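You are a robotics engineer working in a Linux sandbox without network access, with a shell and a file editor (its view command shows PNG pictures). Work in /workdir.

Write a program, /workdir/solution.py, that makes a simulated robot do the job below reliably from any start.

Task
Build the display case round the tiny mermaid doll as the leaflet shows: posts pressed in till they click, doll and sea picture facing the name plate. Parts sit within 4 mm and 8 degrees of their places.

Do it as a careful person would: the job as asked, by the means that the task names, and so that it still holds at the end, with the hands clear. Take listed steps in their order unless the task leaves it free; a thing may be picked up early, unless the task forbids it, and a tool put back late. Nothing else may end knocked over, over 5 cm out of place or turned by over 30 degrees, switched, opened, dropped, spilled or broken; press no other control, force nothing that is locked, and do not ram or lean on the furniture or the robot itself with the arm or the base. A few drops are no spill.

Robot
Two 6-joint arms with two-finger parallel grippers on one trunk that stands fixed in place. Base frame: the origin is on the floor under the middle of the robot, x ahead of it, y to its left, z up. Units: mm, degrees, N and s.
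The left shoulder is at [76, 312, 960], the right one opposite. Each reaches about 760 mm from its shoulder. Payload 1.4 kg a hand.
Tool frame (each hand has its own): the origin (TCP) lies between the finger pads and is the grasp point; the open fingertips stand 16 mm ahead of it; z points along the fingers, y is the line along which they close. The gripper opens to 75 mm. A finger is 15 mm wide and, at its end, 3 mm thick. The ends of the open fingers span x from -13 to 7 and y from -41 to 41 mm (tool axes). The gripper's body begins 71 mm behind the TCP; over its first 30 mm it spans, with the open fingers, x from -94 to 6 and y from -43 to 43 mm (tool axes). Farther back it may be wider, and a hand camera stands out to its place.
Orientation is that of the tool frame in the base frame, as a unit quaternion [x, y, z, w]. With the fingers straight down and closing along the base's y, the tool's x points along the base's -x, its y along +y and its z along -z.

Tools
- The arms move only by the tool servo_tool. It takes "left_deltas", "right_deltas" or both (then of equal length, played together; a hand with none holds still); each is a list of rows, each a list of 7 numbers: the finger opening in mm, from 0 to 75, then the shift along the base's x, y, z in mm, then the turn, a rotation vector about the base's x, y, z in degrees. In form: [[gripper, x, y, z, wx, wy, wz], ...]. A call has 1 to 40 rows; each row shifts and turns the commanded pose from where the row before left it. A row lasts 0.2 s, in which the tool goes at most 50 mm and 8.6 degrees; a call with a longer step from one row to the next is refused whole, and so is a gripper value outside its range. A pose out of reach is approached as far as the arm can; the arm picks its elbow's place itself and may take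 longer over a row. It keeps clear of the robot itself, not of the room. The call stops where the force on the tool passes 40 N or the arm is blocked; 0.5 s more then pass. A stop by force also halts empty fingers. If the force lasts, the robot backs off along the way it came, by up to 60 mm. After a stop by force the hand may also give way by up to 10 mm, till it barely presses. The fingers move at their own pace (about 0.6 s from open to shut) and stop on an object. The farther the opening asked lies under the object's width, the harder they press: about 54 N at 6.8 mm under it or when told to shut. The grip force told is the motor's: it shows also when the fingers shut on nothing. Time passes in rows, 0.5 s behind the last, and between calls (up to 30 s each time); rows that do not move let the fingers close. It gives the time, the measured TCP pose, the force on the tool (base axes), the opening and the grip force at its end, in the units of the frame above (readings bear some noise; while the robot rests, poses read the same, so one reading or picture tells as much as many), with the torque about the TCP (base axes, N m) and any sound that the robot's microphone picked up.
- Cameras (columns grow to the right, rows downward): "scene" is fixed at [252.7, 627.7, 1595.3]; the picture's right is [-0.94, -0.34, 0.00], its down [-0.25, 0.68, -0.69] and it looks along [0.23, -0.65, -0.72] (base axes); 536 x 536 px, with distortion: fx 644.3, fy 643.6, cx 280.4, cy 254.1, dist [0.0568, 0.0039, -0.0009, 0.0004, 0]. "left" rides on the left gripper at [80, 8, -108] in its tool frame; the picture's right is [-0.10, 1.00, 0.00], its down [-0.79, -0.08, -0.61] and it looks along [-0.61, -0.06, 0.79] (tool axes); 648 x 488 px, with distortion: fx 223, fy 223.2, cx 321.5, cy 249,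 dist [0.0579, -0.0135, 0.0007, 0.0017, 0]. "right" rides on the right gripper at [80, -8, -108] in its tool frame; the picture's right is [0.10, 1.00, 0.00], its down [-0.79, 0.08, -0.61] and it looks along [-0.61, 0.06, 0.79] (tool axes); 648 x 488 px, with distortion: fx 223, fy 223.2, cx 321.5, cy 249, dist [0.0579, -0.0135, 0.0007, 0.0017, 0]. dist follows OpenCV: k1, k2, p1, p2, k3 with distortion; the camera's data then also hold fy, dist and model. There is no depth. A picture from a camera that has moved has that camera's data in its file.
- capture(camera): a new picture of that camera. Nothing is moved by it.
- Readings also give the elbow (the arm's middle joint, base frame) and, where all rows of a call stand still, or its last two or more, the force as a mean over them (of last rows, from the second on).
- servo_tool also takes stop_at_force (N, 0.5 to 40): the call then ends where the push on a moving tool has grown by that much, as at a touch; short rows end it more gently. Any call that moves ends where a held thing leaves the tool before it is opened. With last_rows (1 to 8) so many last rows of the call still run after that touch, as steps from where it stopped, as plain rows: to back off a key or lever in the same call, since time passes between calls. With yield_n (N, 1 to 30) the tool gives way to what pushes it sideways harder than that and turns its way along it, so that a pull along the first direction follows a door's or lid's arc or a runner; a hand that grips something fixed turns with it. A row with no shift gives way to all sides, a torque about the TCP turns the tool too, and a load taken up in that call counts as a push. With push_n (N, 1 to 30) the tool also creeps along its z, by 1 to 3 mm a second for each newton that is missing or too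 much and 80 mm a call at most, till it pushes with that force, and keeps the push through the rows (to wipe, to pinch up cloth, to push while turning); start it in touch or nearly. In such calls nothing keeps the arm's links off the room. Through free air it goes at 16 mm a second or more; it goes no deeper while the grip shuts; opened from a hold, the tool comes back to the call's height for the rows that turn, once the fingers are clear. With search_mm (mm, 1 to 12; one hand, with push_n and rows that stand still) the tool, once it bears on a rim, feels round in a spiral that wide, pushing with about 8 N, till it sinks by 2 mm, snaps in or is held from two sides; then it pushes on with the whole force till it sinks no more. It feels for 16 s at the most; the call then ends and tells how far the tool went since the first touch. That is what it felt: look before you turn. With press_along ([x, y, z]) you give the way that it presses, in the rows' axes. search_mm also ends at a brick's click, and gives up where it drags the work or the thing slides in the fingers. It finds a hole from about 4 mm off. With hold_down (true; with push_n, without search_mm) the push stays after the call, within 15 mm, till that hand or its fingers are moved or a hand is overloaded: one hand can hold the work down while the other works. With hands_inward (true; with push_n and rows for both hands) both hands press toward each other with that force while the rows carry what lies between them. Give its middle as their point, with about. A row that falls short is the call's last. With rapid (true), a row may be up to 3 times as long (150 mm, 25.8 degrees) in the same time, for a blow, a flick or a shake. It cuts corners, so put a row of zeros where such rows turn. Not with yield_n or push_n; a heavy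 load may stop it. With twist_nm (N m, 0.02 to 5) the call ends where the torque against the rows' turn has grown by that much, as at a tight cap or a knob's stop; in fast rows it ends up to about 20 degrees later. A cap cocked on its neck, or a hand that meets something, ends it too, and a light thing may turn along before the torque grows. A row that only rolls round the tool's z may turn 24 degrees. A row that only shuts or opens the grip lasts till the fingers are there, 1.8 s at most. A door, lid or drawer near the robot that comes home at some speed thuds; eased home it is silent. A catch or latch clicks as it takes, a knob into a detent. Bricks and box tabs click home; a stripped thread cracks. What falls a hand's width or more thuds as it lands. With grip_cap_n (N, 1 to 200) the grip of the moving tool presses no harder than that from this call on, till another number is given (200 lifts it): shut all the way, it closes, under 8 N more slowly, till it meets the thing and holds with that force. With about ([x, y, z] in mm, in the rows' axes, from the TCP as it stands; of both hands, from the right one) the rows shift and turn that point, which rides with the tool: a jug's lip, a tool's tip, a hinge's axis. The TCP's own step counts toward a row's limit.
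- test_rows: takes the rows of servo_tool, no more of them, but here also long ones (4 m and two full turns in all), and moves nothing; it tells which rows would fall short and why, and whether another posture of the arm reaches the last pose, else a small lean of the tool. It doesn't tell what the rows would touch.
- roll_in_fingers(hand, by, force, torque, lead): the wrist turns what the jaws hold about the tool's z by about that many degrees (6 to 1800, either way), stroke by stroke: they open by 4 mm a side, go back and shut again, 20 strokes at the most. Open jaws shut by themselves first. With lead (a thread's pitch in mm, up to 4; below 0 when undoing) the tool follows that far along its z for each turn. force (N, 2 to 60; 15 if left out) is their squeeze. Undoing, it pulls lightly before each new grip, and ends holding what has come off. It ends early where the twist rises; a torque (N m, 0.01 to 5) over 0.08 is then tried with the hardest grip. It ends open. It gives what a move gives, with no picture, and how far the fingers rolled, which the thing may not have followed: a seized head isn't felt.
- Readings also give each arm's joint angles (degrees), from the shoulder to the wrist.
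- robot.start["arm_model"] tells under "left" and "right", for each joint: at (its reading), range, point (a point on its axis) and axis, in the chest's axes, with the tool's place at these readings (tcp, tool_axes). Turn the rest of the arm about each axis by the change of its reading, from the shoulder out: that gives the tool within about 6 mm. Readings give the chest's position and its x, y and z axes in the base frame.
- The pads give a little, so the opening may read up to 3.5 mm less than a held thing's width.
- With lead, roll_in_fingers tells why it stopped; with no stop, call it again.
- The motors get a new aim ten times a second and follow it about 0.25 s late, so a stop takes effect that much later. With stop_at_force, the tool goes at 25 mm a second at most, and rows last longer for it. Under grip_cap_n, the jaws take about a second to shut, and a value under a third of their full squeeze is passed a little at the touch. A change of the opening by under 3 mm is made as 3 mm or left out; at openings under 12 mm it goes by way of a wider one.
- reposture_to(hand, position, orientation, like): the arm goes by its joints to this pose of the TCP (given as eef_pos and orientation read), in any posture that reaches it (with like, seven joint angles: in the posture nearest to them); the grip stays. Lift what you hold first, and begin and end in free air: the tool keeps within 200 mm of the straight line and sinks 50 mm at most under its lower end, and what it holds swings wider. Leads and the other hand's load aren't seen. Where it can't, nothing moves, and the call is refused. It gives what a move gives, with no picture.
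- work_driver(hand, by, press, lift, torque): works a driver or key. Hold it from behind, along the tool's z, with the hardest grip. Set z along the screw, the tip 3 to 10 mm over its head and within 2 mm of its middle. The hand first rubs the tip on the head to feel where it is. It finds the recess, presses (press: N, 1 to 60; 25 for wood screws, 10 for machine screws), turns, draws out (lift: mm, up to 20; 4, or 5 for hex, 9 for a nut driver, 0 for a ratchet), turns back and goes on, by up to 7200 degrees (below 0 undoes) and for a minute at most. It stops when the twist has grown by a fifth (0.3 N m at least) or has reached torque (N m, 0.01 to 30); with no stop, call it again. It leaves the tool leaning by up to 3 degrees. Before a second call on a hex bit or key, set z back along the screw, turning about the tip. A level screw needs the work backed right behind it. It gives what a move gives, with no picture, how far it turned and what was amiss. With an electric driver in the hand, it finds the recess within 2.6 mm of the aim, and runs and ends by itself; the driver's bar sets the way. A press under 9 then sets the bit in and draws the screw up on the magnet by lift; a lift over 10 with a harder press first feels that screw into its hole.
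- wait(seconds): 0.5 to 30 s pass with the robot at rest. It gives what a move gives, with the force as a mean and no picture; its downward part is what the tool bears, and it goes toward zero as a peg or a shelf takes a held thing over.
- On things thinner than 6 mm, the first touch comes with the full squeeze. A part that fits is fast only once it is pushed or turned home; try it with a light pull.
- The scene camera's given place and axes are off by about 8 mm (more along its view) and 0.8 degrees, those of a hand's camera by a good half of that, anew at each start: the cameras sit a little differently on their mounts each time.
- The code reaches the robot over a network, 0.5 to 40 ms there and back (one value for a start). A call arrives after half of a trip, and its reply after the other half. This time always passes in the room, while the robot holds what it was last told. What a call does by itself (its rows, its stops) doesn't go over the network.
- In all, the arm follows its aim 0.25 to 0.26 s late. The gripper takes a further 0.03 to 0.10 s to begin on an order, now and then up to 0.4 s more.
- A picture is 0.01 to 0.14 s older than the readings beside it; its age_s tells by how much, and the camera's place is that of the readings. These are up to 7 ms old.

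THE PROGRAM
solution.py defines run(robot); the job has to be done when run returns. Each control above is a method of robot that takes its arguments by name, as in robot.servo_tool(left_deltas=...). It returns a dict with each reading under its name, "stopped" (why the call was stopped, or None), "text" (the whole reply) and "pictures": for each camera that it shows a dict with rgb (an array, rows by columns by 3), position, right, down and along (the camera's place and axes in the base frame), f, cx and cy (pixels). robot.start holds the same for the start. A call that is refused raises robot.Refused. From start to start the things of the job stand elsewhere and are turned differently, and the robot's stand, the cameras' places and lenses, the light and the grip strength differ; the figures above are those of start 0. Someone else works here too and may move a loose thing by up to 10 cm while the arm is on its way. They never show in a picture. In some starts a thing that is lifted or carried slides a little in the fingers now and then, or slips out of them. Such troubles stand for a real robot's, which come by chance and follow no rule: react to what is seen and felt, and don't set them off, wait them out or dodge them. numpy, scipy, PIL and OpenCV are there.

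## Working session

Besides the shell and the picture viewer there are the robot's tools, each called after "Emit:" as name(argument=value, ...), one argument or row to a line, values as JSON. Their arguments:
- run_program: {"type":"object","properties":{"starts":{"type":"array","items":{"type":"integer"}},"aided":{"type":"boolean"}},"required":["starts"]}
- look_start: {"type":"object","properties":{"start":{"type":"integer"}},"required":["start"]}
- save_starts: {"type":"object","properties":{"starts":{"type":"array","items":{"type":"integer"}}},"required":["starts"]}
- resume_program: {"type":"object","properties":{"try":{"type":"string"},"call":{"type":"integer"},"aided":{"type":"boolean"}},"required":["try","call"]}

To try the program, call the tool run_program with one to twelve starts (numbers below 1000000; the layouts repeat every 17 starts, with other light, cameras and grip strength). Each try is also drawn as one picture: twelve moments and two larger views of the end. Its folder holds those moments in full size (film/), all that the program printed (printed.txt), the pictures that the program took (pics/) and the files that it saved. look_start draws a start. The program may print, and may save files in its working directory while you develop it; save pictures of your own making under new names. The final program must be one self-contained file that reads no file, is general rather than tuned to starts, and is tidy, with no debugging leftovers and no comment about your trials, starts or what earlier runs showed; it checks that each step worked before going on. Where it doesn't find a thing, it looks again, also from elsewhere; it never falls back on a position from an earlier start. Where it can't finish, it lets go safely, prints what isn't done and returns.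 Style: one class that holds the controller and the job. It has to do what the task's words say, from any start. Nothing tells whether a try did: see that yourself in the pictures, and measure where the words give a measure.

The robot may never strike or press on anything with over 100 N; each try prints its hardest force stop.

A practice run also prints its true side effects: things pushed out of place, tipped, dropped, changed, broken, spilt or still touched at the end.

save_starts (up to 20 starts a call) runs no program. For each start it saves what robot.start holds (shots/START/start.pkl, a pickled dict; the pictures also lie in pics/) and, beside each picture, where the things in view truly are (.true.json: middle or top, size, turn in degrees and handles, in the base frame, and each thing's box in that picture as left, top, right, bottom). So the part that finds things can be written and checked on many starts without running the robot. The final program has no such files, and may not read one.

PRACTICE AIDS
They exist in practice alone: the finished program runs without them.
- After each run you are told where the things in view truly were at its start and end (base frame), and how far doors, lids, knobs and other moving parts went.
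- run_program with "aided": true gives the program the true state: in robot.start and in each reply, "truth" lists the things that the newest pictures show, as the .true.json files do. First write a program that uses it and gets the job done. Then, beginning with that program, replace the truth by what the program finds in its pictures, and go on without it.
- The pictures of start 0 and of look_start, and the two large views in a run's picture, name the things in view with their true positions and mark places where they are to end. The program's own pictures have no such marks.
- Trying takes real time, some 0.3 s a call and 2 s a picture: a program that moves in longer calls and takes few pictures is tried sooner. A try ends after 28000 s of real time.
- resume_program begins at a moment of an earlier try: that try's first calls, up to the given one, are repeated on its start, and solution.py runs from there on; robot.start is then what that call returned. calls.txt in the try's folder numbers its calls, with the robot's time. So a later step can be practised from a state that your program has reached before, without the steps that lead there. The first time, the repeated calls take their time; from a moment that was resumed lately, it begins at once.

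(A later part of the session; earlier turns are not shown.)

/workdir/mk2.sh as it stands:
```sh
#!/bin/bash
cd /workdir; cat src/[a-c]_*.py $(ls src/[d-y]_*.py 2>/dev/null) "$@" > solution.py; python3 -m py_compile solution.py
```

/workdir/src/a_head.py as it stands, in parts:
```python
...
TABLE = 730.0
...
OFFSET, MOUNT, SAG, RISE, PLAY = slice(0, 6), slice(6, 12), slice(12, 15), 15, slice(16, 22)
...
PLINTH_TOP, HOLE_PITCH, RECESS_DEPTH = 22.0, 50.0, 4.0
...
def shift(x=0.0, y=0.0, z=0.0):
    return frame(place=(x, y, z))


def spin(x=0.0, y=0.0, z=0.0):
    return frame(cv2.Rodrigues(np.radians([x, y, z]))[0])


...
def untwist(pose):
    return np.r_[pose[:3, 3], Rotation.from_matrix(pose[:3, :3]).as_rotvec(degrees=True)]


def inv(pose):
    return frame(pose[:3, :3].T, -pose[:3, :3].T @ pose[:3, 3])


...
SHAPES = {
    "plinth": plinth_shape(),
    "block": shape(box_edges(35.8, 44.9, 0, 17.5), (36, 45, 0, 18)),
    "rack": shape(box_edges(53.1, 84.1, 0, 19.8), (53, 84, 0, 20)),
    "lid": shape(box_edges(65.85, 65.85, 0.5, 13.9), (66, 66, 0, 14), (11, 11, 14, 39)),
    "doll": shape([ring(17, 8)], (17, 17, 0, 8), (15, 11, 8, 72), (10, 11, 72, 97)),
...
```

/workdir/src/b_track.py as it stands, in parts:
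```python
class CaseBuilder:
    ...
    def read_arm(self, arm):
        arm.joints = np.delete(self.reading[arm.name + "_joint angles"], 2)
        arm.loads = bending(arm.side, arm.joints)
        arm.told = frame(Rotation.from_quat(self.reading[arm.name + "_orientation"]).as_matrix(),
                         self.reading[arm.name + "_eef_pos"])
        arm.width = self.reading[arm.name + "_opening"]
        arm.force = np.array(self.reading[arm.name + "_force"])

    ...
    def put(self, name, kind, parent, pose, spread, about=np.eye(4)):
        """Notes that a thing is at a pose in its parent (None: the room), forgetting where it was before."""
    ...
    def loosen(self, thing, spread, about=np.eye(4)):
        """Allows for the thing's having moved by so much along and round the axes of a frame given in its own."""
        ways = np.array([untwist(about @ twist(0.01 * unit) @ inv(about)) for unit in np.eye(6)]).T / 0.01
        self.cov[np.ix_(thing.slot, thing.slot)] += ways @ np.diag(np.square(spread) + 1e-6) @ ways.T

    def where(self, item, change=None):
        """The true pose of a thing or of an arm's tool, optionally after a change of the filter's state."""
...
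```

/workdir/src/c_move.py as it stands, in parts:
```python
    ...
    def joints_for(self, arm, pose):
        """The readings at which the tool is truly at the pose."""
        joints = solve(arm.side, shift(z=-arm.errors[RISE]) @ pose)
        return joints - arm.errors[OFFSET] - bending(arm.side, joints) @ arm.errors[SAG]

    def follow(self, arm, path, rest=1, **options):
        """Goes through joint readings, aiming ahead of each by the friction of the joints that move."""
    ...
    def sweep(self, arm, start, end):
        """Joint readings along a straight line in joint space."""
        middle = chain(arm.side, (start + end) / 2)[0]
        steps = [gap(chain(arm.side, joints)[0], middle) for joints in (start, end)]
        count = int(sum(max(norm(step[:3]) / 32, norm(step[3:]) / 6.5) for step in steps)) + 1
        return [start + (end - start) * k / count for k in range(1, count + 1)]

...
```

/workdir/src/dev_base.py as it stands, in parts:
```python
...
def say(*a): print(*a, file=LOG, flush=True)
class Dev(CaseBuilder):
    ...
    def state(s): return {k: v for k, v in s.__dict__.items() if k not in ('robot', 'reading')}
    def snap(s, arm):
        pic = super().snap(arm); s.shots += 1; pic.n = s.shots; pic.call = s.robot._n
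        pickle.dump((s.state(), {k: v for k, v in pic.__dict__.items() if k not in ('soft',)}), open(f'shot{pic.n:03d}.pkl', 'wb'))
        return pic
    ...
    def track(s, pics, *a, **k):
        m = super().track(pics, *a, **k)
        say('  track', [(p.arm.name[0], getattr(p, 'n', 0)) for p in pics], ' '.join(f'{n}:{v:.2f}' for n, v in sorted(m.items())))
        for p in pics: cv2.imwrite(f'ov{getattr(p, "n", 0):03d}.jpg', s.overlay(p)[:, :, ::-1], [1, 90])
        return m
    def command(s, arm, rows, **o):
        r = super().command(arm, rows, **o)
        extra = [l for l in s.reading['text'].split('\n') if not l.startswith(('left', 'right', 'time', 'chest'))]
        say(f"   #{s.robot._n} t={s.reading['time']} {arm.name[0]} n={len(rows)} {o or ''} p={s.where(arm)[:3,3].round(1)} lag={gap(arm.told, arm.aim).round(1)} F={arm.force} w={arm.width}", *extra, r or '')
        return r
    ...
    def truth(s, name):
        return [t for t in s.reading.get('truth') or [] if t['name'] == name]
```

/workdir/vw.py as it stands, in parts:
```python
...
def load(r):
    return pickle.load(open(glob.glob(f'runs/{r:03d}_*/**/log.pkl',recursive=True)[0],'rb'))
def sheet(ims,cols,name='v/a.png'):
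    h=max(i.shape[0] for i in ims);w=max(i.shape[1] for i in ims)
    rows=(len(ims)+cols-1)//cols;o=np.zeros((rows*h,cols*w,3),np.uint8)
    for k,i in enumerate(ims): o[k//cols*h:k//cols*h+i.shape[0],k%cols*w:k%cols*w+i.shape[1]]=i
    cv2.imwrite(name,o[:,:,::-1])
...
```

```bash
cd /workdir && cat src/dev_base.py src/dev_e1.py; cat vw.py; cat kin.py
```

```text
import pickle, os, sys, time
np.set_printoptions(precision=2, suppress=True, linewidth=200)
LOG = open('log.txt', 'w')
def say(*a): print(*a, file=LOG, flush=True)
class Dev(CaseBuilder):
    shots = 0
    def state(s): return {k: v for k, v in s.__dict__.items() if k not in ('robot', 'reading')}
    def snap(s, arm):
        pic = super().snap(arm); s.shots += 1; pic.n = s.shots; pic.call = s.robot._n
        pickle.dump((s.state(), {k: v for k, v in pic.__dict__.items() if k not in ('soft',)}), open(f'shot{pic.n:03d}.pkl', 'wb'))
        return pic
    def overlay(s, pic):
        z = 2; im = cv2.resize((255 * (pic.rgb / 255.) ** .65).astype(np.uint8), None, fx=z, fy=z, interpolation=cv2.INTER_CUBIC)
        C = s.camera(pic.arm); P = s.poses(pic)
        for t in s.things.values():
            e = s.seen_edges(pic, C, t, P)
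            for u in (project(pic, carry(inv(C) @ P[t.name], e[:, :3])) + .5) * z - .5:
                cv2.circle(im, tuple(int(round(a * 8)) for a in u), 5, (255, 0, 0) if t.parent is not None and t.parent.is_arm else (0, 255, 0), -1, cv2.LINE_AA, 3)
        return im
    def track(s, pics, *a, **k):
        m = super().track(pics, *a, **k)
        say('  track', [(p.arm.name[0], getattr(p, 'n', 0)) for p in pics], ' '.join(f'{n}:{v:.2f}' for n, v in sorted(m.items())))
        for p in pics: cv2.imwrite(f'ov{getattr(p, "n", 0):03d}.jpg', s.overlay(p)[:, :, ::-1], [1, 90])
        return m
    def command(s, arm, rows, **o):
        r = super().command(arm, rows, **o)
        extra = [l for l in s.reading['text'].split('\n') if not l.startswith(('left', 'right', 'time', 'chest'))]
        say(f"   #{s.robot._n} t={s.reading['time']} {arm.name[0]} n={len(rows)} {o or ''} p={s.where(arm)[:3,3].round(1)} lag={gap(arm.told, arm.aim).round(1)} F={arm.force} w={arm.width}", *extra, r or '')
        return r
    def checkpoint(s, name):
        pickle.dump(s.state(), open(f'ck_{name}.pkl', 'wb')); say('CHECKPOINT', name, 'call', s.robot._n)
    def truth(s, name):
        return [t for t in s.reading.get('truth') or [] if t['name'] == name]
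def truth_init(b, T):
    g = lambda n: [shift(*t['centre'][:2], TABLE) @ spin(z=t['yaw']) for t in T if t['name'] == n][0]
    pl = (2, 2, 0, 0, 0, 1)
    b.put('plinth', 'plinth', None, g('case plinth'), pl); b.put('lid', 'lid', None, g('case lid'), pl); b.put('doll', 'doll', None, g('tiny mermaid doll'), pl)
    blk = b.put('block', 'block', None, g('post block'), pl); rk = b.put('rack', 'rack', None, g('slotted block'), pl)
    for i, (x, y) in enumerate(((-22, -28), (22, -28), (-22, 28), (22, 28))): b.put(f'post{i}', 'post', blk, shift(x, y, 6.5), (.2, .2, .2, .5, .5, 1))
    for i, y in enumerate((-67.5, -22.5, 22.5)): b.put(f'pane{i}', 'pane', rk, shift(0, y, 4.8), (.5, .2, .1, .7, .1, .2))
    b.put('backdrop', 'backdrop', rk, shift(0, 67.5, 4.8), (.5, .2, .1, .7, .1, .2))
def go(b, arm, pose): b.follow(arm, b.sweep(arm, arm.joints, b.joints_for(arm, pose)), 2)
def run(robot):
    b = Dev(robot); L, R = b.arms
    truth_init(b, robot.start['truth'])
    for a in b.arms:
        p = b.snap(a); say(b.calibrate_camera(p), a.errors[MOUNT]); b.track([p], (12, 8, 5, 3, 2, 1.5))
    for a, pose in ((R, hand_pose((400, -100, 950), 10, 15)), (R, hand_pose((400, -60, 940), 60, 20)), (R, hand_pose((440, -120, 930), -30, 25)), (L, hand_pose((380, 200, 950), -20, 15)), (L, hand_pose((400, 150, 940), -70, 20))):
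        go(b, a, pose); b.track([b.snap(a)], (8, 5, 3, 2, 1.5)); say(a.errors)
    post = b.things['post0']; P = b.where(post); az = heading(P) + 90; lean = 35
    G = hand_pose(carry(P, (0, 0, POST_LENGTH - 18)), az, lean)
    R.opening = 34; go(b, R, shift(z=50) @ G); b.track([b.snap(R)]); b.settle(R, shift(z=50) @ G, within=(1.5, 1.5, 3))
    b.glide(R, G, 12); b.settle(R, G); b.track([b.snap(R)]); P = b.where(post); G = hand_pose(carry(P, (0, 0, POST_LENGTH - 18)), az, lean); b.settle(R, G)
    say('grasp', untwist(inv(G) @ b.where(R)))
    b.set_fingers(R, 0); b.loosen(b.things['block'], (1, 1, 0, 0, 0, 1)); b.loosen(post, (.3, .3, .3, 1, 1, 2)); b.track([b.snap(R)])
    rel = inv(b.where(R)) @ b.where(post); say('rel', untwist(inv(inv(G) @ P) @ rel), carry(rel, (0, 0, 108)))
    b.put('post0', 'post', R, rel, (1.5, .5, 1.5, 1, 2, 1), inv(rel)); b.glide(R, shift(z=135) @ G, 15, rest=2); b.loosen(b.things['block'], (1, 1, 0, 0, 0, 1)); b.track([b.snap(R)])
    say('rel', untwist(inv(rel) @ post.pose), carry(post.pose, (0, 0, 108)))
    H = b.where(b.things['plinth']) @ shift(HOLE_PITCH, HOLE_PITCH, PLINTH_TOP)
    go(b, R, shift(z=115) @ H @ inv(post.pose)); b.glide(R, shift(z=15) @ H @ inv(post.pose), 20, rest=2)
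    go(b, L, hand_pose((470, 130, 900), -95, 30))
    for k in range(2):
        b.loosen(post, (.5, .1, .5, .2, .5, .2), inv(post.pose)); b.track([b.snap(R)]); say('own', untwist(inv(rel) @ post.pose)); b.track([b.snap(L)]); say('both', untwist(inv(rel) @ post.pose))
        H = b.where(b.things['plinth']) @ shift(HOLE_PITCH, HOLE_PITCH, PLINTH_TOP); say('tip', untwist(inv(H) @ b.where(post)))
        say(b.settle(R, shift(z=5) @ H @ inv(post.pose), post.pose[:3, 3], (.6, .6, 2))); say('tip', untwist(inv(H) @ b.where(post)))
    b.track([b.snap(R), b.snap(L)]); say('tip', untwist(inv(H) @ b.where(post)))
    b.checkpoint('hover'); print(os.getcwd(), os.listdir('/workdir')[:3] if os.path.exists('/workdir') else None)
import cv2,numpy as np,pickle,glob
def load(r):
    return pickle.load(open(glob.glob(f'runs/{r:03d}_*/**/log.pkl',recursive=True)[0],'rb'))
def sheet(ims,cols,name='v/a.png'):
    h=max(i.shape[0] for i in ims);w=max(i.shape[1] for i in ims)
    rows=(len(ims)+cols-1)//cols;o=np.zeros((rows*h,cols*w,3),np.uint8)
    for k,i in enumerate(ims): o[k//cols*h:k//cols*h+i.shape[0],k%cols*w:k%cols*w+i.shape[1]]=i
    cv2.imwrite(name,o[:,:,::-1])
def gam(i,g=0.6): return (255*(i/255.)**g).astype(np.uint8)
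def crop(i,x0,y0,x1,y1,z): return cv2.resize(i[y0:y1,x0:x1],None,fx=z,fy=z,interpolation=cv2.INTER_CUBIC)
import numpy as np, json
from scipy.spatial.transform import Rotation as Ro
LO=np.array([-148,-88,2,-88,2,-118.]);HI=np.array([173,118,175,88,178,118.])
SG={'left':-1,'right':1}
def rx(a): c,s=np.cos(a),np.sin(a); return np.array([[1,0,0],[0,c,-s],[0,s,c]])
def ry(a): c,s=np.cos(a),np.sin(a); return np.array([[c,0,s],[0,1,0],[-s,0,c]])
def rz(a): c,s=np.cos(a),np.sin(a); return np.array([[c,-s,0],[s,c,0],[0,0,1]])
def fk(h,q,links=False):
    g=SG[h]; a=np.radians(q)
    p=np.array([60,-300*g,960.]);R=rz(g*a[0]);p=p+R@[20,0,0];L=[p]
    R=R@ry(a[1]);p=p+R@[0,0,264];L.append(p)
    R=R@ry(a[2]);p=p+R@[-60,0,245];L.append(p)
    R=R@ry(a[3]);p=p+R@[0,0,73.95];L.append(p)
    R=R@rx(g*(a[4]-np.pi/2))@rz(g*a[5]);p=p+R@[44,0,166.35]
    return (p,R,L) if links else (p,R)
L3=np.hypot(60,245);A3=np.arctan2(60,245)
def ik(h,p,R):
    g=SG[h];W=p-R@[44,0,166.35]-np.array([60,-300*g,960.])
    az=np.arctan2(W[1],W[0]);Rl=rz(-az)@R;z=Rl[:,2]
    ph=np.arctan2(z[0],z[2]);ph=ph+2*np.pi*(ph<-np.pi/2)
    a5=np.arcsin(-z[1])
    M=(ry(ph)@rx(a5)).T@Rl;a6=np.arctan2(M[1,0],M[0,0])
    r=np.hypot(W[0],W[1])-20-73.95*np.sin(ph);u=W[2]-73.95*np.cos(ph)
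    D=np.hypot(r,u);c=(D*D-264**2-L3**2)/(2*264*L3)
    if c>1: return None
    e=np.arccos(max(c,-1));a2=np.arctan2(r,u)-np.arctan2(L3*np.sin(e),264+L3*np.cos(e));a3=e+A3
    return np.degrees([g*az,a2,a3,ph-a2-a3,g*a5+np.pi/2,g*a6])
def margin(h,p,R):
    q=ik(h,p,R)
    if q is None: return -99
    lo=LO.copy();lo[2]=14
    return min((q-lo).min(),(HI-q).min())
def truth(s):
    d={}
    for c in ['scene','left','right']:
        for t in json.load(open(f'shots/{s}/pics/000_{c}.true.json'))['things']:
            d[(t['name'],tuple(t['centre']))]=t
    o={}
    for t in d.values(): o.setdefault(t['name'],[]).append((np.array(t['centre']),t['yaw']))
    return o
def ori(az,t):
    "fingers lean by t from straight down toward azimuth az; camera trails (on the low side for t>0)"
    return rz(np.radians(az))@ry(np.radians(180-t))
if __name__=='__main__':
    import pickle
    for s in [0,5]:
        d=pickle.load(open(f'shots/{s}/start.pkl','rb'))
        for h in SG:
            q=np.delete(d['arm_model'][h]['at'],2);p,R=fk(h,q);print(p,d[h+'_eef_pos'],Ro.from_matrix(R).as_quat().round(3),d[h+'_orientation'],ik(h,p,R)-q)
    def rng(v):
        if not v: return '-'
        return f'{min(v)}..{max(v)}'
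    for s in range(17):
        T=truth(s);pc,py=T['case plinth'][0];f=py+90
        bc,by=T['sea backdrop'][0]
        print('start',s,pc[:2],py,'back',bc[:2],by)
        u=np.array([np.cos(np.radians(f)),np.sin(np.radians(f)),0]);tgt=pc+50*u
        for h in SG:
            for sd in (-90,90):
                pk=[t for t in range(-80,86,5) if min(margin(h,np.r_[bc[:2],z],ori(by+90+sd,t)) for z in (838,860))>3]
                pl=[t for t in range(-80,86,5) if min(margin(h,np.r_[tgt[:2],z],ori(f+sd,t)) for z in (855,975))>3]
                if pk or pl: print('    ',h,sd,'pick',rng(pk),'place',rng(pl))
```

View /workdir/start0/pics/000_scene.png

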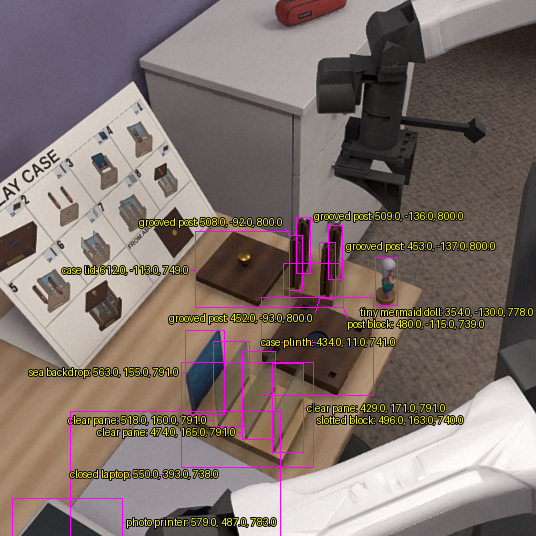

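```bash
cd /workdir && cat runs/006_start0/log.txt | cut -c1-260 | tail -50; ls runs/006_start0 | head -80; python3 - <<'E'
import json
for c in ['scene']:
    print(json.dumps(json.load(open(f'shots/0/pics/000_{c}.true.json')))[:3500])
E
```

```text
   #16 t=20.1 r n=2  p=[451.9 -97.1 893. ] lag=[-4.9  3.4  6.8  0.9 -0.   0.3] F=[ 7.5  3.  -0.4] w=34.2 
   #17 t=21.1 r n=2  p=[451.2 -94.4 893.6] lag=[ 6.5  6.3 16.   1.6 -2.7 -0.3] F=[ 2.5  0.  -2.2] w=34.2 
   #18 t=22.0 r n=2  p=[451.8 -95.4 893.6] lag=[ 8.8  3.2 16.8  1.4 -2.9 -0.7] F=[ 0.7  0.3 -2.7] w=34.2 
   #19 t=23.7 r n=6  p=[452.3 -94.5 845.6] lag=[ -0.7  -3.9 -10.8  -1.1   0.2  -0.1] F=[-0.1  1.5  2.9] w=34.2 
   #20 t=24.6 r n=2  p=[453.2 -93.9 845.1] lag=[ -1.2  -4.6 -11.1  -1.1   0.3  -0.1] F=[-0.6  0.1  3.2] w=34.2 
  track [('r', 9)] backdrop:0.84 block:0.93 lid:1.00 pane1:0.72 pane2:0.81 plinth:1.00 post0:0.96 post1:0.93 post3:0.71 rack:1.00
   #22 t=25.8 r n=2  p=[453.9 -94.1 845.2] lag=[ -1.2  -5.5 -11.4  -1.2   0.5  -0.4] F=[-0.1  0.4  2.5] w=34.2 
   #23 t=26.8 r n=2  p=[452.5 -96.  842.9] lag=[ -6.   -8.2 -12.6  -1.8   1.8  -0.4] F=[-0.5  0.2  2.9] w=34.2 
   #24 t=27.7 r n=2  p=[451.6 -96.3 843.1] lag=[ 5.2  2.2 10.3  1.  -1.   0. ] F=[-0.7 -0.6 -2.8] w=34.2 
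   #25 t=28.6 r n=2  p=[451.6 -96.3 843.1] lag=[ 9.2  4.9 12.9  1.7 -2.   0.1] F=[ 0.5  0.9 -2.7] w=34.2 
   #26 t=29.5 r n=2  p=[454.7 -94.4 846.3] lag=[ 7.5  4.3 11.2  1.6 -1.8  0.1] F=[ 0.1  0.7 -3.1] w=34.2 
   #27 t=30.5 r n=2  p=[454.7 -94.2 846.6] lag=[ 1.5  0.8  4.4  1.3 -0.6 -0. ] F=[3.3 3.7 0. ] w=34.2 
   #28 t=31.4 r n=2  p=[454.4 -94.2 845.8] lag=[-2.2 -2.1 -8.3 -0.   0.9  0.4] F=[-0.2  1.2  2.1] w=34.2 
   #29 t=32.3 r n=2  p=[453.6 -95.7 844.4] lag=[-2.2 -2.1 -8.  -0.   0.8  0.3] F=[0.6 2.3 1.3] w=34.2 
grasp [-0.2  -0.6   0.28  0.1   0.02  0.14]
   #30 t=33.2 r n=1  p=[454.1 -95.1 844.6] lag=[-2.5 -2.4 -8.  -0.1  0.9  0.2] F=[-0.4  1.   2.7] w=17.3 
  track [('r', 10)] backdrop:0.82 block:0.88 lid:1.00 pane1:0.68 pane2:0.72 plinth:0.99 post0:0.95 post1:0.93 post3:0.86 rack:0.99
rel [ 0.75 -0.34 -0.08  0.25 -0.26 -1.21] [ 0.71 -0.26 -0.4 ]
   #32 t=36.2 r n=11  p=[453.2 -94.4 979.2] lag=[-0.6  0.9 13.9  1.1 -1.4  0. ] F=[-0.6 -1.1 -4.6] w=17.3 
  track [('r', 11)] backdrop:0.68 block:0.77 lid:1.00 pane0:1.00 pane1:0.82 pane2:0.78 plinth:0.99 post0:0.95 post1:0.95 post2:0.95 post3:0.80 rack:0.97
rel [-0.14  0.41  0.14  0.18  0.05  0.06] [ 0.59 -0.23 -0.48]
   #34 t=37.8 r n=4  p=[475.5 -47.4 972.2] lag=[ 1.9  0.4 -1.1 -0.6 -0.2 -0.7] F=[-5.5 -5.6 -4.2] w=17.3 
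   #35 t=39.8 r n=7  p=[476.7 -47.7 871.5] lag=[-0.2 -2.4 -8.  -0.8  0.2 -0.7] F=[0.7 0.9 2.9] w=17.3 
   #36 t=41.7 l n=7  p=[469.2 130.1 899.6] lag=[ 1.5 -0.4 -2.8 -0.5  0.9 -0.5] F=[-9.5  1.8 -1.7] w=75.1 
  track [('r', 12)] backdrop:0.67 block:0.90 lid:1.00 pane1:0.69 pane2:0.71 plinth:0.99 post0:0.98 post1:0.97 post2:0.94 post3:0.91 rack:1.00
own [-0.21  0.58  0.18  0.24  0.08  0.13]
  track [('l', 13)] backdrop:0.98 block:0.93 lid:0.99 pane0:0.81 pane1:0.70 pane2:0.83 plinth:0.99 post0:0.75 post1:0.96 post2:0.97 rack:0.82
both [-0.2   0.1   0.62 -0.08  0.06  0.27]
tip [-0.64 -1.36 12.29 -0.41 -0.06  0.3 ]
   #39 t=43.2 r n=2  p=[478.  -48.3 868.3] lag=[ 1.3 -3.7 -8.9 -0.6 -0.1 -1. ] F=[-0.6  0.7  1.9] w=17.3 
   #40 t=44.1 r n=2  p=[478.8 -48.  867.1] lag=[  0.4  -4.3 -10.9  -0.8   0.1  -0.9] F=[-0.2 -0.7  2.7] w=17.3 
   #41 t=45.0 r n=2  p=[478.  -47.2 864. ] lag=[ -1.5  -3.1 -10.2  -0.8   0.3  -0.5] F=[0.4 0.1 2.1] w=17.3 
   #42 t=46.0 r n=2  p=[477.2 -48.9 862. ] lag=[ 1.7 -0.7  6.5 -0.1 -1.2  0.1] F=[4.7 5.5 0. ] w=17.3 
   #43 t=46.9 r n=2  p=[476.8 -48.2 862. ] lag=[ 1.8 -1.1  8.4 -0.  -1.4  0.2] F=[ 3.2  3.2 -0.6] w=17.3 
   #44 t=47.8 r n=2  p=[476.9 -48.5 862.1] lag=[ 2.4 -1.5 10.3  0.1 -1.7  0.2] F=[ 3.8  2.8 -1.5] w=17.3 
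   #45 t=48.7 r n=2  p=[477.1 -48.4 862.9] lag=[ 2.4 -0.9 12.2  0.2 -1.9  0.2] F=[ 0.9  1.8 -2.3] w=17.3 
True
tip [ 0.33 -0.54  3.44 -0.26 -0.3  -0.15]
  track [('r', 14)] backdrop:0.66 block:0.91 lid:1.00 pane1:0.67 pane2:0.68 plinth:0.98 post0:1.00 post1:0.97 post2:0.95 post3:0.92 rack:0.99
own [-0.26  0.12  0.62 -0.07  0.08  0.33]
  track [('l', 15)] backdrop:0.98 block:0.94 lid:1.00 pane0:0.81 pane1:0.78 pane2:0.83 plinth:0.99 post0:0.74 post1:0.96 post2:0.97 rack:0.82
both [-0.29  0.16  0.56 -0.08  0.08  0.47]
tip [ 0.81 -0.85  1.82 -0.39 -0.37  0.03]
   #48 t=50.2 r n=2  p=[477.2 -48.9 861.5] lag=[ 2.9 -1.  14.6  0.4 -2.1  0.1] F=[ 4.2  3.5 -1.8] w=17.3 
   #49 t=51.2 r n=2  p=[477.7 -48.5 864.5] lag=[ 2.2 -0.4 14.5  0.4 -2.1  0.1] F=[ 3.6  2.5 -1.6] w=17.3 
True
tip [ 0.19  0.39  4.98 -0.06 -0.17 -0.01]
  track [('r', 16), ('l', 17)] backdrop:0.75 block:0.92 lid:0.98 pane0:0.78 pane1:0.69 pane2:0.76 plinth:0.99 post0:0.85 post1:0.98 post2:0.97 post3:0.91 rack:0.91
tip [ 0.33  0.31  4.5  -0.13 -0.21  0.03]
CHECKPOINT hover call 51
calls.txt
ck_hover.pkl
film
film.png
log.txt
ov001.jpg
ov002.jpg
ov003.jpg
ov004.jpg
ov005.jpg
ov006.jpg
ov007.jpg
ov008.jpg
ov009.jpg
ov010.jpg
ov011.jpg
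ov012.jpg
ov013.jpg
ov014.jpg
ov015.jpg
ov016.jpg
ov017.jpg
pics
printed.txt
shot001.pkl
shot002.pkl
shot003.pkl
shot004.pkl
shot005.pkl
shot006.pkl
shot007.pkl
shot008.pkl
shot009.pkl
shot010.pkl
shot011.pkl
shot012.pkl
shot013.pkl
shot014.pkl
shot015.pkl
shot016.pkl
shot017.pkl
solution.py
{"time_s": 0.0, "things": [{"name": "case plinth", "centre": [434.0, 11.0, 741.0], "size": [136.0, 136.0, 22.0], "yaw": -99.0, "tilt": 0, "foot_top_z": [730.0, 752.0], "box": [261, 297, 373, 395]}, {"name": "sea backdrop", "centre": [563.0, 155.0, 791.0], "size": [91.0, 3.0, 113.0], "yaw": -97.0, "tilt": 0, "foot_top_z": [735.0, 848.0], "box": [185, 330, 224, 414]}, {"name": "clear pane", "centre": [518.0, 160.0, 791.0], "size": [91.0, 3.0, 113.0], "yaw": -97.0, "tilt": 0, "foot_top_z": [735.0, 848.0], "box": [213, 341, 249, 426]}, {"name": "clear pane", "centre": [474.0, 165.0, 791.0], "size": [91.0, 3.0, 113.0], "yaw": -97.0, "tilt": 0, "foot_top_z": [735.0, 848.0], "box": [242, 351, 275, 439]}, {"name": "clear pane", "centre": [429.0, 171.0, 791.0], "size": [91.0, 3.0, 113.0], "yaw": -97.0, "tilt": 0, "foot_top_z": [735.0, 848.0], "box": [272, 363, 303, 452]}, {"name": "tiny mermaid doll", "centre": [354.0, -130.0, 778.0], "size": [34.0, 34.0, 97.0], "yaw": -67.0, "tilt": 0, "foot_top_z": [730.0, 827.0], "box": [375, 257, 397, 305]}, {"name": "case lid", "centre": [612.0, -113.0, 749.0], "size": [132.0, 132.0, 39.0], "yaw": -99.0, "tilt": 0, "foot_top_z": [730.0, 769.0], "box": [195, 231, 289, 307]}, {"name": "grooved post", "centre": [452.0, -93.0, 800.0], "size": [18.0, 18.0, 126.0], "yaw": -89.0, "tilt": 0, "foot_top_z": [737.0, 863.0], "box": [319, 242, 335, 298]}, {"name": "grooved post", "centre": [508.0, -92.0, 800.0], "size": [18.0, 18.0, 126.0], "yaw": -89.0, "tilt": 0, "foot_top_z":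 [737.0, 863.0], "box": [289, 235, 302, 290]}, {"name": "grooved post", "centre": [453.0, -137.0, 800.0], "size": [18.0, 18.0, 126.0], "yaw": -89.0, "tilt": 0, "foot_top_z": [737.0, 863.0], "box": [328, 225, 342, 279]}, {"name": "grooved post", "centre": [509.0, -136.0, 800.0], "size": [18.0, 18.0, 126.0], "yaw": -89.0, "tilt": 0, "foot_top_z": [737.0, 863.0], "box": [296, 217, 310, 273]}, {"name": "post block", "centre": [480.0, -115.0, 739.0], "size": [72.0, 90.0, 18.0], "yaw": -89.0, "tilt": 0, "foot_top_z": [730.0, 748.0], "box": [283, 263, 343, 307]}, {"name": "photo printer", "centre": [579.0, 487.0, 783.0], "size": [200.0, 160.0, 75.0], "yaw": -9.0, "tilt": 0, "foot_top_z": [745.0, 820.0], "box": [12, 498, 122, 541]}, {"name": "closed laptop", "centre": [550.0, 393.0, 738.0], "size": [230.0, 320.0, 16.0], "yaw": -9.0, "tilt": 0, "foot_top_z": [730.0, 745.0], "box": [70, 411, 280, 540]}, {"name": "slotted block", "centre": [496.0, 163.0, 740.0], "size": [106.0, 168.0, 20.0], "yaw": -97.0, "tilt": 0, "foot_top_z": [730.0, 750.0], "box": [181, 362, 313, 467]}]}
```

```bash
cd /workdir && cat >> src/dev_base.py <<'E'
def resume(robot, path, cls=None):
    b = (cls or Dev).__new__(cls or Dev); b.__dict__.update(pickle.load(open('/workdir/runs/' + path, 'rb'))); b.robot = robot; b.reading = robot.start
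    for t in b.things.values(): t.shape = SHAPES[t.kind]
    for a in b.arms: b.read_arm(a)
    return b
def truth_init(b, T):
    g = lambda n: [shift(*t['centre'][:2], TABLE) @ spin(z=t['yaw']) for t in T if t['name'] == n][0]
    pl = (2, 2, 0, 0, 0, 1)
    b.put('plinth', 'plinth', None, g('case plinth'), pl); b.put('lid', 'lid', None, g('case lid'), pl); b.put('doll', 'doll', None, g('tiny mermaid doll'), pl)
    blk = b.put('block', 'block', None, g('post block'), pl); rk = b.put('rack', 'rack', None, g('slotted block'), pl)
    for i, (x, y) in enumerate(((-22, -28), (22, -28), (-22, 28), (22, 28))): b.put(f'post{i}', 'post', blk, shift(x, y, 6.5), (.2, .2, .2, .5, .5, 1))
    for i, y in enumerate((-67.5, -22.5, 22.5)): b.put(f'pane{i}', 'pane', rk, shift(0, y, 4.8), (.5, .2, .1, .7, .1, .2))
    b.put('backdrop', 'backdrop', rk, shift(0, 67.5, 4.8), (.5, .2, .1, .7, .1, .2))
def go(b, arm, pose): b.follow(arm, b.sweep(arm, arm.joints, b.joints_for(arm, pose)), 2)
def tr(b, name): return [(t['centre'], t['yaw'], t['tilt'], t['foot_top_z']) for t in b.truth(name)]
E
cat > src/dev_e2.py <<'E'
def run(robot):
    b = resume(robot, '006_start0/ck_hover.pkl'); L, R = b.arms; post = b.things['post0']
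    H = b.where(b.things['plinth']) @ shift(HOLE_PITCH, HOLE_PITCH, PLINTH_TOP)
    say(robot.start['text'])
    G = b.where(R); 
    for k, d in enumerate((4, 8, 12, 16, 20, 24)):
        b.follow(R, [b.joints_for(R, shift(z=-d) @ G)], 2)
        say('kin tip', untwist(inv(H) @ b.where(post)), b.reading['right_torque'])
        s = pickle.dumps(b.state())
        b.loosen(post, (1, .5, 2, 1, 2, 1), inv(post.pose)); b.cov[R.slot[PLAY], R.slot[PLAY]] += .3 ** 2
        p = [b.snap(R), b.snap(L)]; T = tr(b, 'grooved post')
        b.track(p); say('tip', untwist(inv(H) @ b.where(post)), 'rel', untwist(post.pose), R.errors[PLAY], [t for t in T if t[0][1] > -60])
    for pn in (15, 25):
        b.command(R, [[0, 0, 0, 0, 0, 0, 0]] * 10, push_n=pn, press_along=[0, 0, -1]); say(b.reading['text'])
        say('kin tip', untwist(inv(H) @ b.where(post)), b.reading['right_torque'])
        b.loosen(post, (1, .5, 2, 1, 2, 1), inv(post.pose)); b.cov[R.slot[PLAY], R.slot[PLAY]] += .3 ** 2
        p = [b.snap(R), b.snap(L)]; T = tr(b, 'grooved post')
        b.track(p); say('tip', untwist(inv(H) @ b.where(post)), 'rel', untwist(post.pose), R.errors[PLAY], [t for t in T if t[0][1] > -60])
E
./mk2.sh src/dev_base.py src/dev_e2.py; tail -3 runs/006_start0/calls.txt
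```

```text
48 51.2 s servo_tool
49 51.2 s capture
50 51.2 s capture
```

Emit:
resume_program(
  try="006_start0",
  call=50,
  aided=true,
)

```text
start 0: the program ran to its end; ended at 67 s after 24 calls; force stops 0; side effects: dc post0 is still touched; dc post0 does not stay where it was left; picture: runs/007_start0/film.png
truly, at the start (base frame, mm): case plinth middle [434.0, 11.0, 741.0], turned -99.0 degrees; sea backdrop middle [563.0, 155.0, 791.0], turned -97.0 degrees; clear pane middle [518.0, 160.0, 791.0], turned -97.0 degrees; clear pane middle [474.0, 165.0, 791.0], turned -97.0 degrees; clear pane middle [429.0, 171.0, 791.0], turned -97.0 degrees; tiny mermaid doll middle [354.0, -130.0, 778.0], turned -67.0 degrees; case lid middle [612.0, -113.0, 749.0], turned -99.0 degrees; grooved post middle [452.0, -93.0, 800.0], turned -89.0 degrees; grooved post middle [508.0, -92.0, 800.0], turned -89.0 degrees; grooved post middle [453.0, -137.0, 800.0], turned -89.0 degrees; grooved post middle [509.0, -136.0, 800.0], turned -89.0 degrees; post block middle [480.0, -115.0, 739.0], turned -89.0 degrees; photo printer middle [579.0, 487.0, 783.0], turned -9.0 degrees; closed laptop middle [550.0, 393.0, 738.0], turned -9.0 degrees; slotted block middle [496.0, 163.0, 740.0], turned -97.0 degrees
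truly, at the end (base frame, mm): case plinth middle [434.0, 11.0, 743.0], turned -99.0 degrees; sea backdrop middle [563.0, 155.0, 791.0], turned -97.0 degrees; clear pane middle [518.0, 160.0, 791.0], turned -97.0 degrees; clear pane middle [474.0, 165.0, 791.0], turned -97.0 degrees; clear pane middle [429.0, 171.0, 791.0], turned -97.0 degrees; tiny mermaid doll middle [354.0, -130.0, 778.0], turned -67.0 degrees; case lid middle [612.0, -113.0, 749.0], turned -99.0 degrees; grooved post middle [492.0, -48.0, 807.0], turned -99.0 degrees; grooved post middle [507.0, -92.0, 800.0], turned -88.0 degrees; grooved post middle [453.0, -137.0, 800.0], turned -88.0 degrees; grooved post middle [509.0, -136.0, 800.0], turned -88.0 degrees; post block middle [480.0, -115.0, 739.0], turned -88.0 degrees; slotted block middle [496.0, 163.0, 740.0], turned -97.0 degrees; closed laptop middle [550.0, 393.0, 738.0], turned -9.0 degrees; display case leaflet middle [840.0, -30.0, 863.0], turned -98.0 degrees; photo printer middle [579.0, 487.0, 783.0], turned -9.0 degrees
```

```bash
cd /workdir && cat runs/007_start0/log.txt | cut -c1-300
```

```text
taken
   #2 t=52.4 r n=3  p=[478.2 -49.2 858.2] lag=[-1.4 -3.1 -9.3 -1.   0.3  0.2] F=[-1.2 -0.3  3.5] w=17.3 
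kin tip [ 1.28  0.45 -1.24 -0.37 -0.45 -0.05] [-0.01, 0.11, -0.02]
  track [('r', 18), ('l', 19)] backdrop:0.76 block:0.91 lid:0.98 pane0:0.80 pane1:0.76 pane2:0.76 plinth:0.99 post0:0.85 post1:0.97 post2:0.95 post3:0.88 rack:0.93
tip [ 0.28  0.31 -0.31 -0.32 -0.37  0.17] rel [  62.1    -0.45   87.65  107.93 -106.86  -34.24] [ 0.06 -0.04 -0.09  0.05 -0.03 -0.02] [([476.0, -46.0, 815.0], -98.0, 1, [752.0, 878.0])]
   #5 t=54.0 r n=3  p=[477.8 -47.6 858. ] lag=[-0.7 -1.7 -4.3 -0.5 -0.4  0.1] F=[3.5 4.1 3.5] w=17.3 
kin tip [-0.62  0.07 -1.38 -0.19 -0.24  0.44] [-0.08, 0.26, -0.05]
  track [('r', 20), ('l', 21)] backdrop:0.77 block:0.91 lid:0.99 pane0:0.77 pane1:0.75 pane2:0.75 plinth:0.98 post0:0.85 post1:0.97 post2:0.95 post3:0.91 rack:0.92
tip [-0.16  0.72 -1.66  0.04 -0.26  0.71] rel [  62.03   -0.35   87.73  107.79 -107.2   -33.92] [-0.03  0.04 -0.07  0.   -0.   -0.09] [([476.0, -46.0, 813.0], -98.0, 0, [750.0, 876.0])]
   #8 t=55.7 r n=3  p=[478.4 -48.  857.2] lag=[ -1.8  -3.  -15.6  -0.8   0.3  -0.6] F=[1.3 2.3 8. ] w=17.3 
kin tip [-0.35  0.87 -2.27  0.04 -0.25  0.7 ] [-0.04, 0.31, 0.03]
  track [('r', 22), ('l', 23)] backdrop:0.80 block:0.91 lid:0.99 pane0:0.81 pane1:0.74 pane2:0.77 plinth:0.98 post0:0.85 post1:0.97 post2:0.95 post3:0.92 rack:0.93
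tip [-0.16  0.66 -1.64  0.09 -0.29  0.91] rel [  62.06   -0.33   87.65  107.65 -107.35  -33.85] [-0.02 -0.07 -0.05  0.06  0.01 -0.15] [([476.0, -46.0, 813.0], -98.0, 0, [750.0, 876.0])]
   #11 t=57.3 r n=3  p=[478.2 -48.4 857.3] lag=[ -1.6  -3.1 -19.3  -0.6   0.3  -0.7] F=[1.  1.  7.9] w=17.3 
kin tip [ 0.25  0.82 -2.1   0.15 -0.34  0.86] [-0.12, 0.4, 0.04]
  track [('r', 24), ('l', 25)] backdrop:0.80 block:0.90 lid:0.99 pane0:0.80 pane1:0.72 pane2:0.77 plinth:0.98 post0:0.86 post1:0.97 post2:0.95 post3:0.92 rack:0.93
tip [-0.2   0.79 -1.68  0.34 -0.29  1.06] rel [  62.     -0.3    87.73  107.61 -107.58  -33.63] [ 0.01 -0.09 -0.09  0.1  -0.03 -0.14] [([476.0, -46.0, 813.0], -98.0, 0, [750.0, 876.0])]
   #14 t=59.0 r n=3  p=[478.2 -48.  857.6] lag=[ -1.5  -3.3 -23.1  -0.5   0.3  -0.8] F=[-0.4  0.8  9.1] w=17.3 
kin tip [-0.18  0.77 -1.78  0.34 -0.29  1.04] [-0.09, 0.44, 0.06]
  track [('r', 26), ('l', 27)] backdrop:0.79 block:0.89 lid:0.99 pane0:0.79 pane1:0.75 pane2:0.77 plinth:0.98 post0:0.87 post1:0.96 post2:0.96 post3:0.91 rack:0.92
tip [-0.22  0.96 -1.81  0.47 -0.29  1.23] rel [  61.98   -0.27   87.87  107.49 -107.79  -33.48] [ 0.02 -0.09 -0.08  0.08  0.   -0.14] [([476.0, -46.0, 813.0], -98.0, 0, [750.0, 876.0])]
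   #17 t=60.6 r n=3  p=[480.4 -48.5 856.4] lag=[ -3.8  -2.9 -26.7  -0.3   1.2  -0.5] F=[ 0.8  2.  10.7] w=17.3 
kin tip [-0.04  4.55 -3.12  1.19 -0.32  0.95] [-0.12, 0.52, 0.02]
  track [('r', 28), ('l', 29)] backdrop:0.82 block:0.93 lid:0.99 pane0:0.79 pane1:0.79 pane2:0.78 plinth:0.99 post0:0.81 post1:0.97 post2:0.94 post3:0.85 rack:0.93
tip [-0.16  0.78 -1.74 -1.02 -0.32  0.79] rel [  64.98   -0.36   85.4   106.23 -106.19  -35.46] [ 0.06 -0.19 -0.04  0.05  0.04 -0.14] [([477.0, -46.0, 813.0], -98.0, 1, [750.0, 877.0])]
   #20 t=63.6 r n=10 {'push_n': 15, 'press_along': [0, 0, -1]} p=[489.5 -49.1 854.2] lag=[-13.3  -1.9 -24.5  -0.1   4.2   0.1] F=[-3.2 -1.3 13.8] w=17.3 
time: 63.6
left_eef_pos: [467.9, 130.6, 897.6]
left_orientation: [0.706, 0.659, -0.195, 0.17]
left_force: [-5.4, 0.7, -0.5]
left_mean force: [-6.52, 1.02, -0.9]
left_torque: [0.07, -0.09, 0.05]
left_opening: 75.1
left_gripper_force: 0.0
left_joint angles: [16.8, 35.8, 0.0, 76.4, 61.5, 60.6, -75.6]
left_elbow: [227.1, 249.9, 1174.1]
right_eef_pos: [488.8, -43.7, 856.7]
right_orientation: [0.082, 0.936, -0.022, 0.34]
right_force: [-3.2, -1.3, 13.8]
right_mean force: [-1.62, -0.52, 12.6]
right_torque: [-0.19, 0.53, -0.01]
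right_opening: 17.3
right_gripper_force: 53.9
right_joint angles: [36.8, 35.9, 0.0, 90.6, 23.1, 117.3, 39.3]
right_elbow: [200.1, -194.8, 1174.1]
right joints allow a turn about the tool's z of: [70.0, -50.0]
chest position: [-0.2, -0.0, 959.9]
chest axes: [[1.0, 0.0, 0.0003], [0.0, 1.0, 0.0], [-0.0003, 0.0, 1.0]]
kin tip [-1.47 15.61 -5.08  2.02 -0.01  0.04] [-0.19, 0.53, -0.01]
  track [('r', 30), ('l', 31)] backdrop:0.82 block:0.95 lid:0.99 pane0:0.73 pane1:0.81 pane2:0.76 plinth:0.97 post0:0.55 post1:0.84 post2:0.92 post3:0.92 rack:0.93
tip [-0.91 13.41 -1.98  1.46 -0.    0.21] rel [  67.12   -0.07   82.16  105.51 -105.61  -35.9 ] [ 0.06 -0.23 -0.1   0.07  0.32 -0.25] [([483.0, -47.0, 813.0], -98.0, 7, [750.0, 877.0])]
   #23 t=66.6 r n=10 {'push_n': 25, 'press_along': [0, 0, -1]} p=[503.8 -49.2 842.7] lag=[-27.4  -1.6 -14.3   0.9   8.1   0.6] F=[-5.5 -1.9 21.4] w=17.3 
time: 66.6
left_eef_pos: [468.1, 130.7, 897.6]
left_orientation: [0.706, 0.659, -0.195, 0.17]
left_force: [-6.5, -0.1, -1.0]
left_mean force: [-6.25, 0.78, -0.69]
left_torque: [0.05, -0.07, 0.03]
left_opening: 75.1
left_gripper_force: 0.1
left_joint angles: [16.7, 35.8, 0.0, 76.4, 61.5, 60.6, -75.6]
left_elbow: [227.1, 249.9, 1174.1]
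right_eef_pos: [502.9, -44.0, 846.5]
right_orientation: [0.084, 0.924, -0.029, 0.373]
right_force: [-5.5, -1.9, 21.4]
right_mean force: [-4.74, -2.13, 18.67]
right_torque: [-0.37, 0.56, 0.07]
right_opening: 17.3
right_gripper_force: 54.4
right_joint angles: [36.8, 37.9, 0.0, 91.7, 16.8, 120.1, 37.9]
right_elbow: [206.0, -191.0, 1168.0]
right joints allow a turn about the tool's z of: [70.0, -160.0]
chest position: [-0.4, -0.0, 959.9]
chest axes: [[1.0, 0.0, 0.0005], [0.0, 1.0, 0.0], [-0.0005, 0.0, 1.0]]
kin tip [ -3.28  33.22 -15.24   5.    -0.18  -0.2 ] [-0.37, 0.56, 0.07]
  track [('r', 32), ('l', 33)] backdrop:0.68 block:0.72 lid:0.89 pane0:0.78 pane1:0.83 pane2:0.46 plinth:0.51 post0:0.50 post1:0.88 post2:0.93 post3:0.97 rack:0.82
tip [ -1.18  28.99 -10.82   2.25  -0.31  -0.29] rel [  71.85   -0.04   76.98  103.41 -103.57  -38.37] [-0.12 -0.4  -0.06  0.13  0.34 -0.31] [([492.0, -48.0, 807.0], -99.0, 16, [744.0, 870.0])]
```

```bash
cd /workdir && python3 - <<'E'
import json,glob
for s in range(17):
    d={}
    for c in ['scene','left','right']:
        for t in json.load(open(f'shots/{s}/pics/000_{c}.true.json'))['things']:
            if t['name'] in('grooved post','clear pane'): continue
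            d[t['name']]=t
    print(s,'; '.join(f"{n.split()[-1] if 'block' not in n else n.split()[0]} {int(t['centre'][0])},{int(t['centre'][1])} {int(t['yaw'])}"+(f" top{int(t['foot_top_z'][1])} {t['size'][:2]}" if n.split()[-1] not in('plinth','backdrop','doll','lid','block','laptop','printer','leaflet') else '') for n,t in sorted(d.items())))
E
python3 - <<'E'
import sys; sys.path.insert(0,'/workdir')
import os; os.chdir('/workdir')
from vw import *
ims=[cv2.resize(cv2.imread(f'shots/{s}/pics/000_scene.png')[:,:,::-1],(400,400),interpolation=cv2.INTER_AREA) for s in (1,2,3,4,5,8,11,12)]
sheet(ims,4)
E
```

```text
0 lid 612,-113 -99; plinth 434,11 -99; laptop 550,393 -9; printer 579,487 -9; post 480,-115 -89; backdrop 563,155 -97; slotted 496,163 -97; doll 354,-130 -67
1 lid 612,-35 -97; plinth 434,81 -99; laptop 550,464 -9; printer 579,557 -9; post 462,-59 -99; backdrop 563,211 -110; slotted 500,235 -110; doll 359,-37 -67
2 lid 612,303 -54; plinth 399,264 -54; laptop 211,616 36; leaflet 716,522 -57; printer 165,704 36; post 526,193 -79; backdrop 417,474 -58; slotted 360,438 -58; doll 418,121 -97
3 lid 612,-183 -99; plinth 434,-60 -99; laptop 550,322 -9; doll 511,761 -9; printer 579,416 -9; post 462,-200 -99; backdrop 598,68 -103; doll 354,-174 112
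4 lid 608,-35 -104; plinth 434,81 -99; laptop 550,464 -9; post 452,-56 -131; backdrop 624,210 -103; slotted 558,226 -103; doll 363,-43 -69
5 lid 612,-112 -99; plinth 434,11 -99; laptop 550,393 -9; printer 579,487 -9; backdrop 539,147 -99; doll 609,84 -170
6 lid 612,29 -99; plinth 434,152 -99; laptop 550,534 -9; post 462,12 -99; backdrop 559,307 -86; doll 363,37 -63
7 lid 576,-7 -99; plinth 398,117 -99; laptop 514,499 -9; printer 544,593 -9; post 427,-23 -99; backdrop 560,272 -90; slotted 493,272 -90; doll 312,-9 -148
8 lid 612,-42 -99; plinth 434,81 -99; laptop 550,464 -9; printer 579,557 -9; post 462,-59 -99; backdrop 605,234 -93; slotted 537,238 -93; doll 367,-36 -57
9 lid 612,303 -54; plinth 399,264 -54; laptop 211,616 36; leaflet 672,611 -45; printer 165,704 36; post 522,181 -72; backdrop 371,457 -45; slotted 324,409 -45; doll 463,90 54
10 lid 618,-99 -98; plinth 434,11 -99; laptop 550,393 -9; post 462,-129 -99; backdrop 568,171 -96; slotted 501,179 -96; doll 353,-136 -57
11 lid 576,-6 -99; plinth 398,117 -99; laptop 514,499 -9; printer 544,593 -9; backdrop 583,244 -94; doll 324,0 -65
12 lid 608,-107 -101; plinth 434,11 -99; laptop 550,393 -9; printer 579,487 -9; backdrop 590,153 -106; doll 363,-114 -69
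13 lid 612,-183 -99; plinth 434,-60 -99; laptop 550,322 -9; doll 511,761 -9; printer 579,416 -9; post 456,-199 -102; backdrop 543,97 -97; slotted 476,105 -97; doll 355,-170 -45
14 lid 612,-42 -99; plinth 434,81 -99; laptop 550,464 -9; printer 579,557 -9; backdrop 545,244 -97; slotted 478,253 -97; doll 363,-43 -69
15 lid 612,-42 -99; plinth 436,80 -101; laptop 550,464 -9; post 461,-58 -97; backdrop 566,238 -94; slotted 498,243 -94; doll 346,-78 128
16 lid 612,303 -54; plinth 399,264 -54; laptop 211,616 36; printer 165,704 36; post 518,185 -54; backdrop 403,484 -44; slotted 357,435 -44; doll 432,126 -21
```

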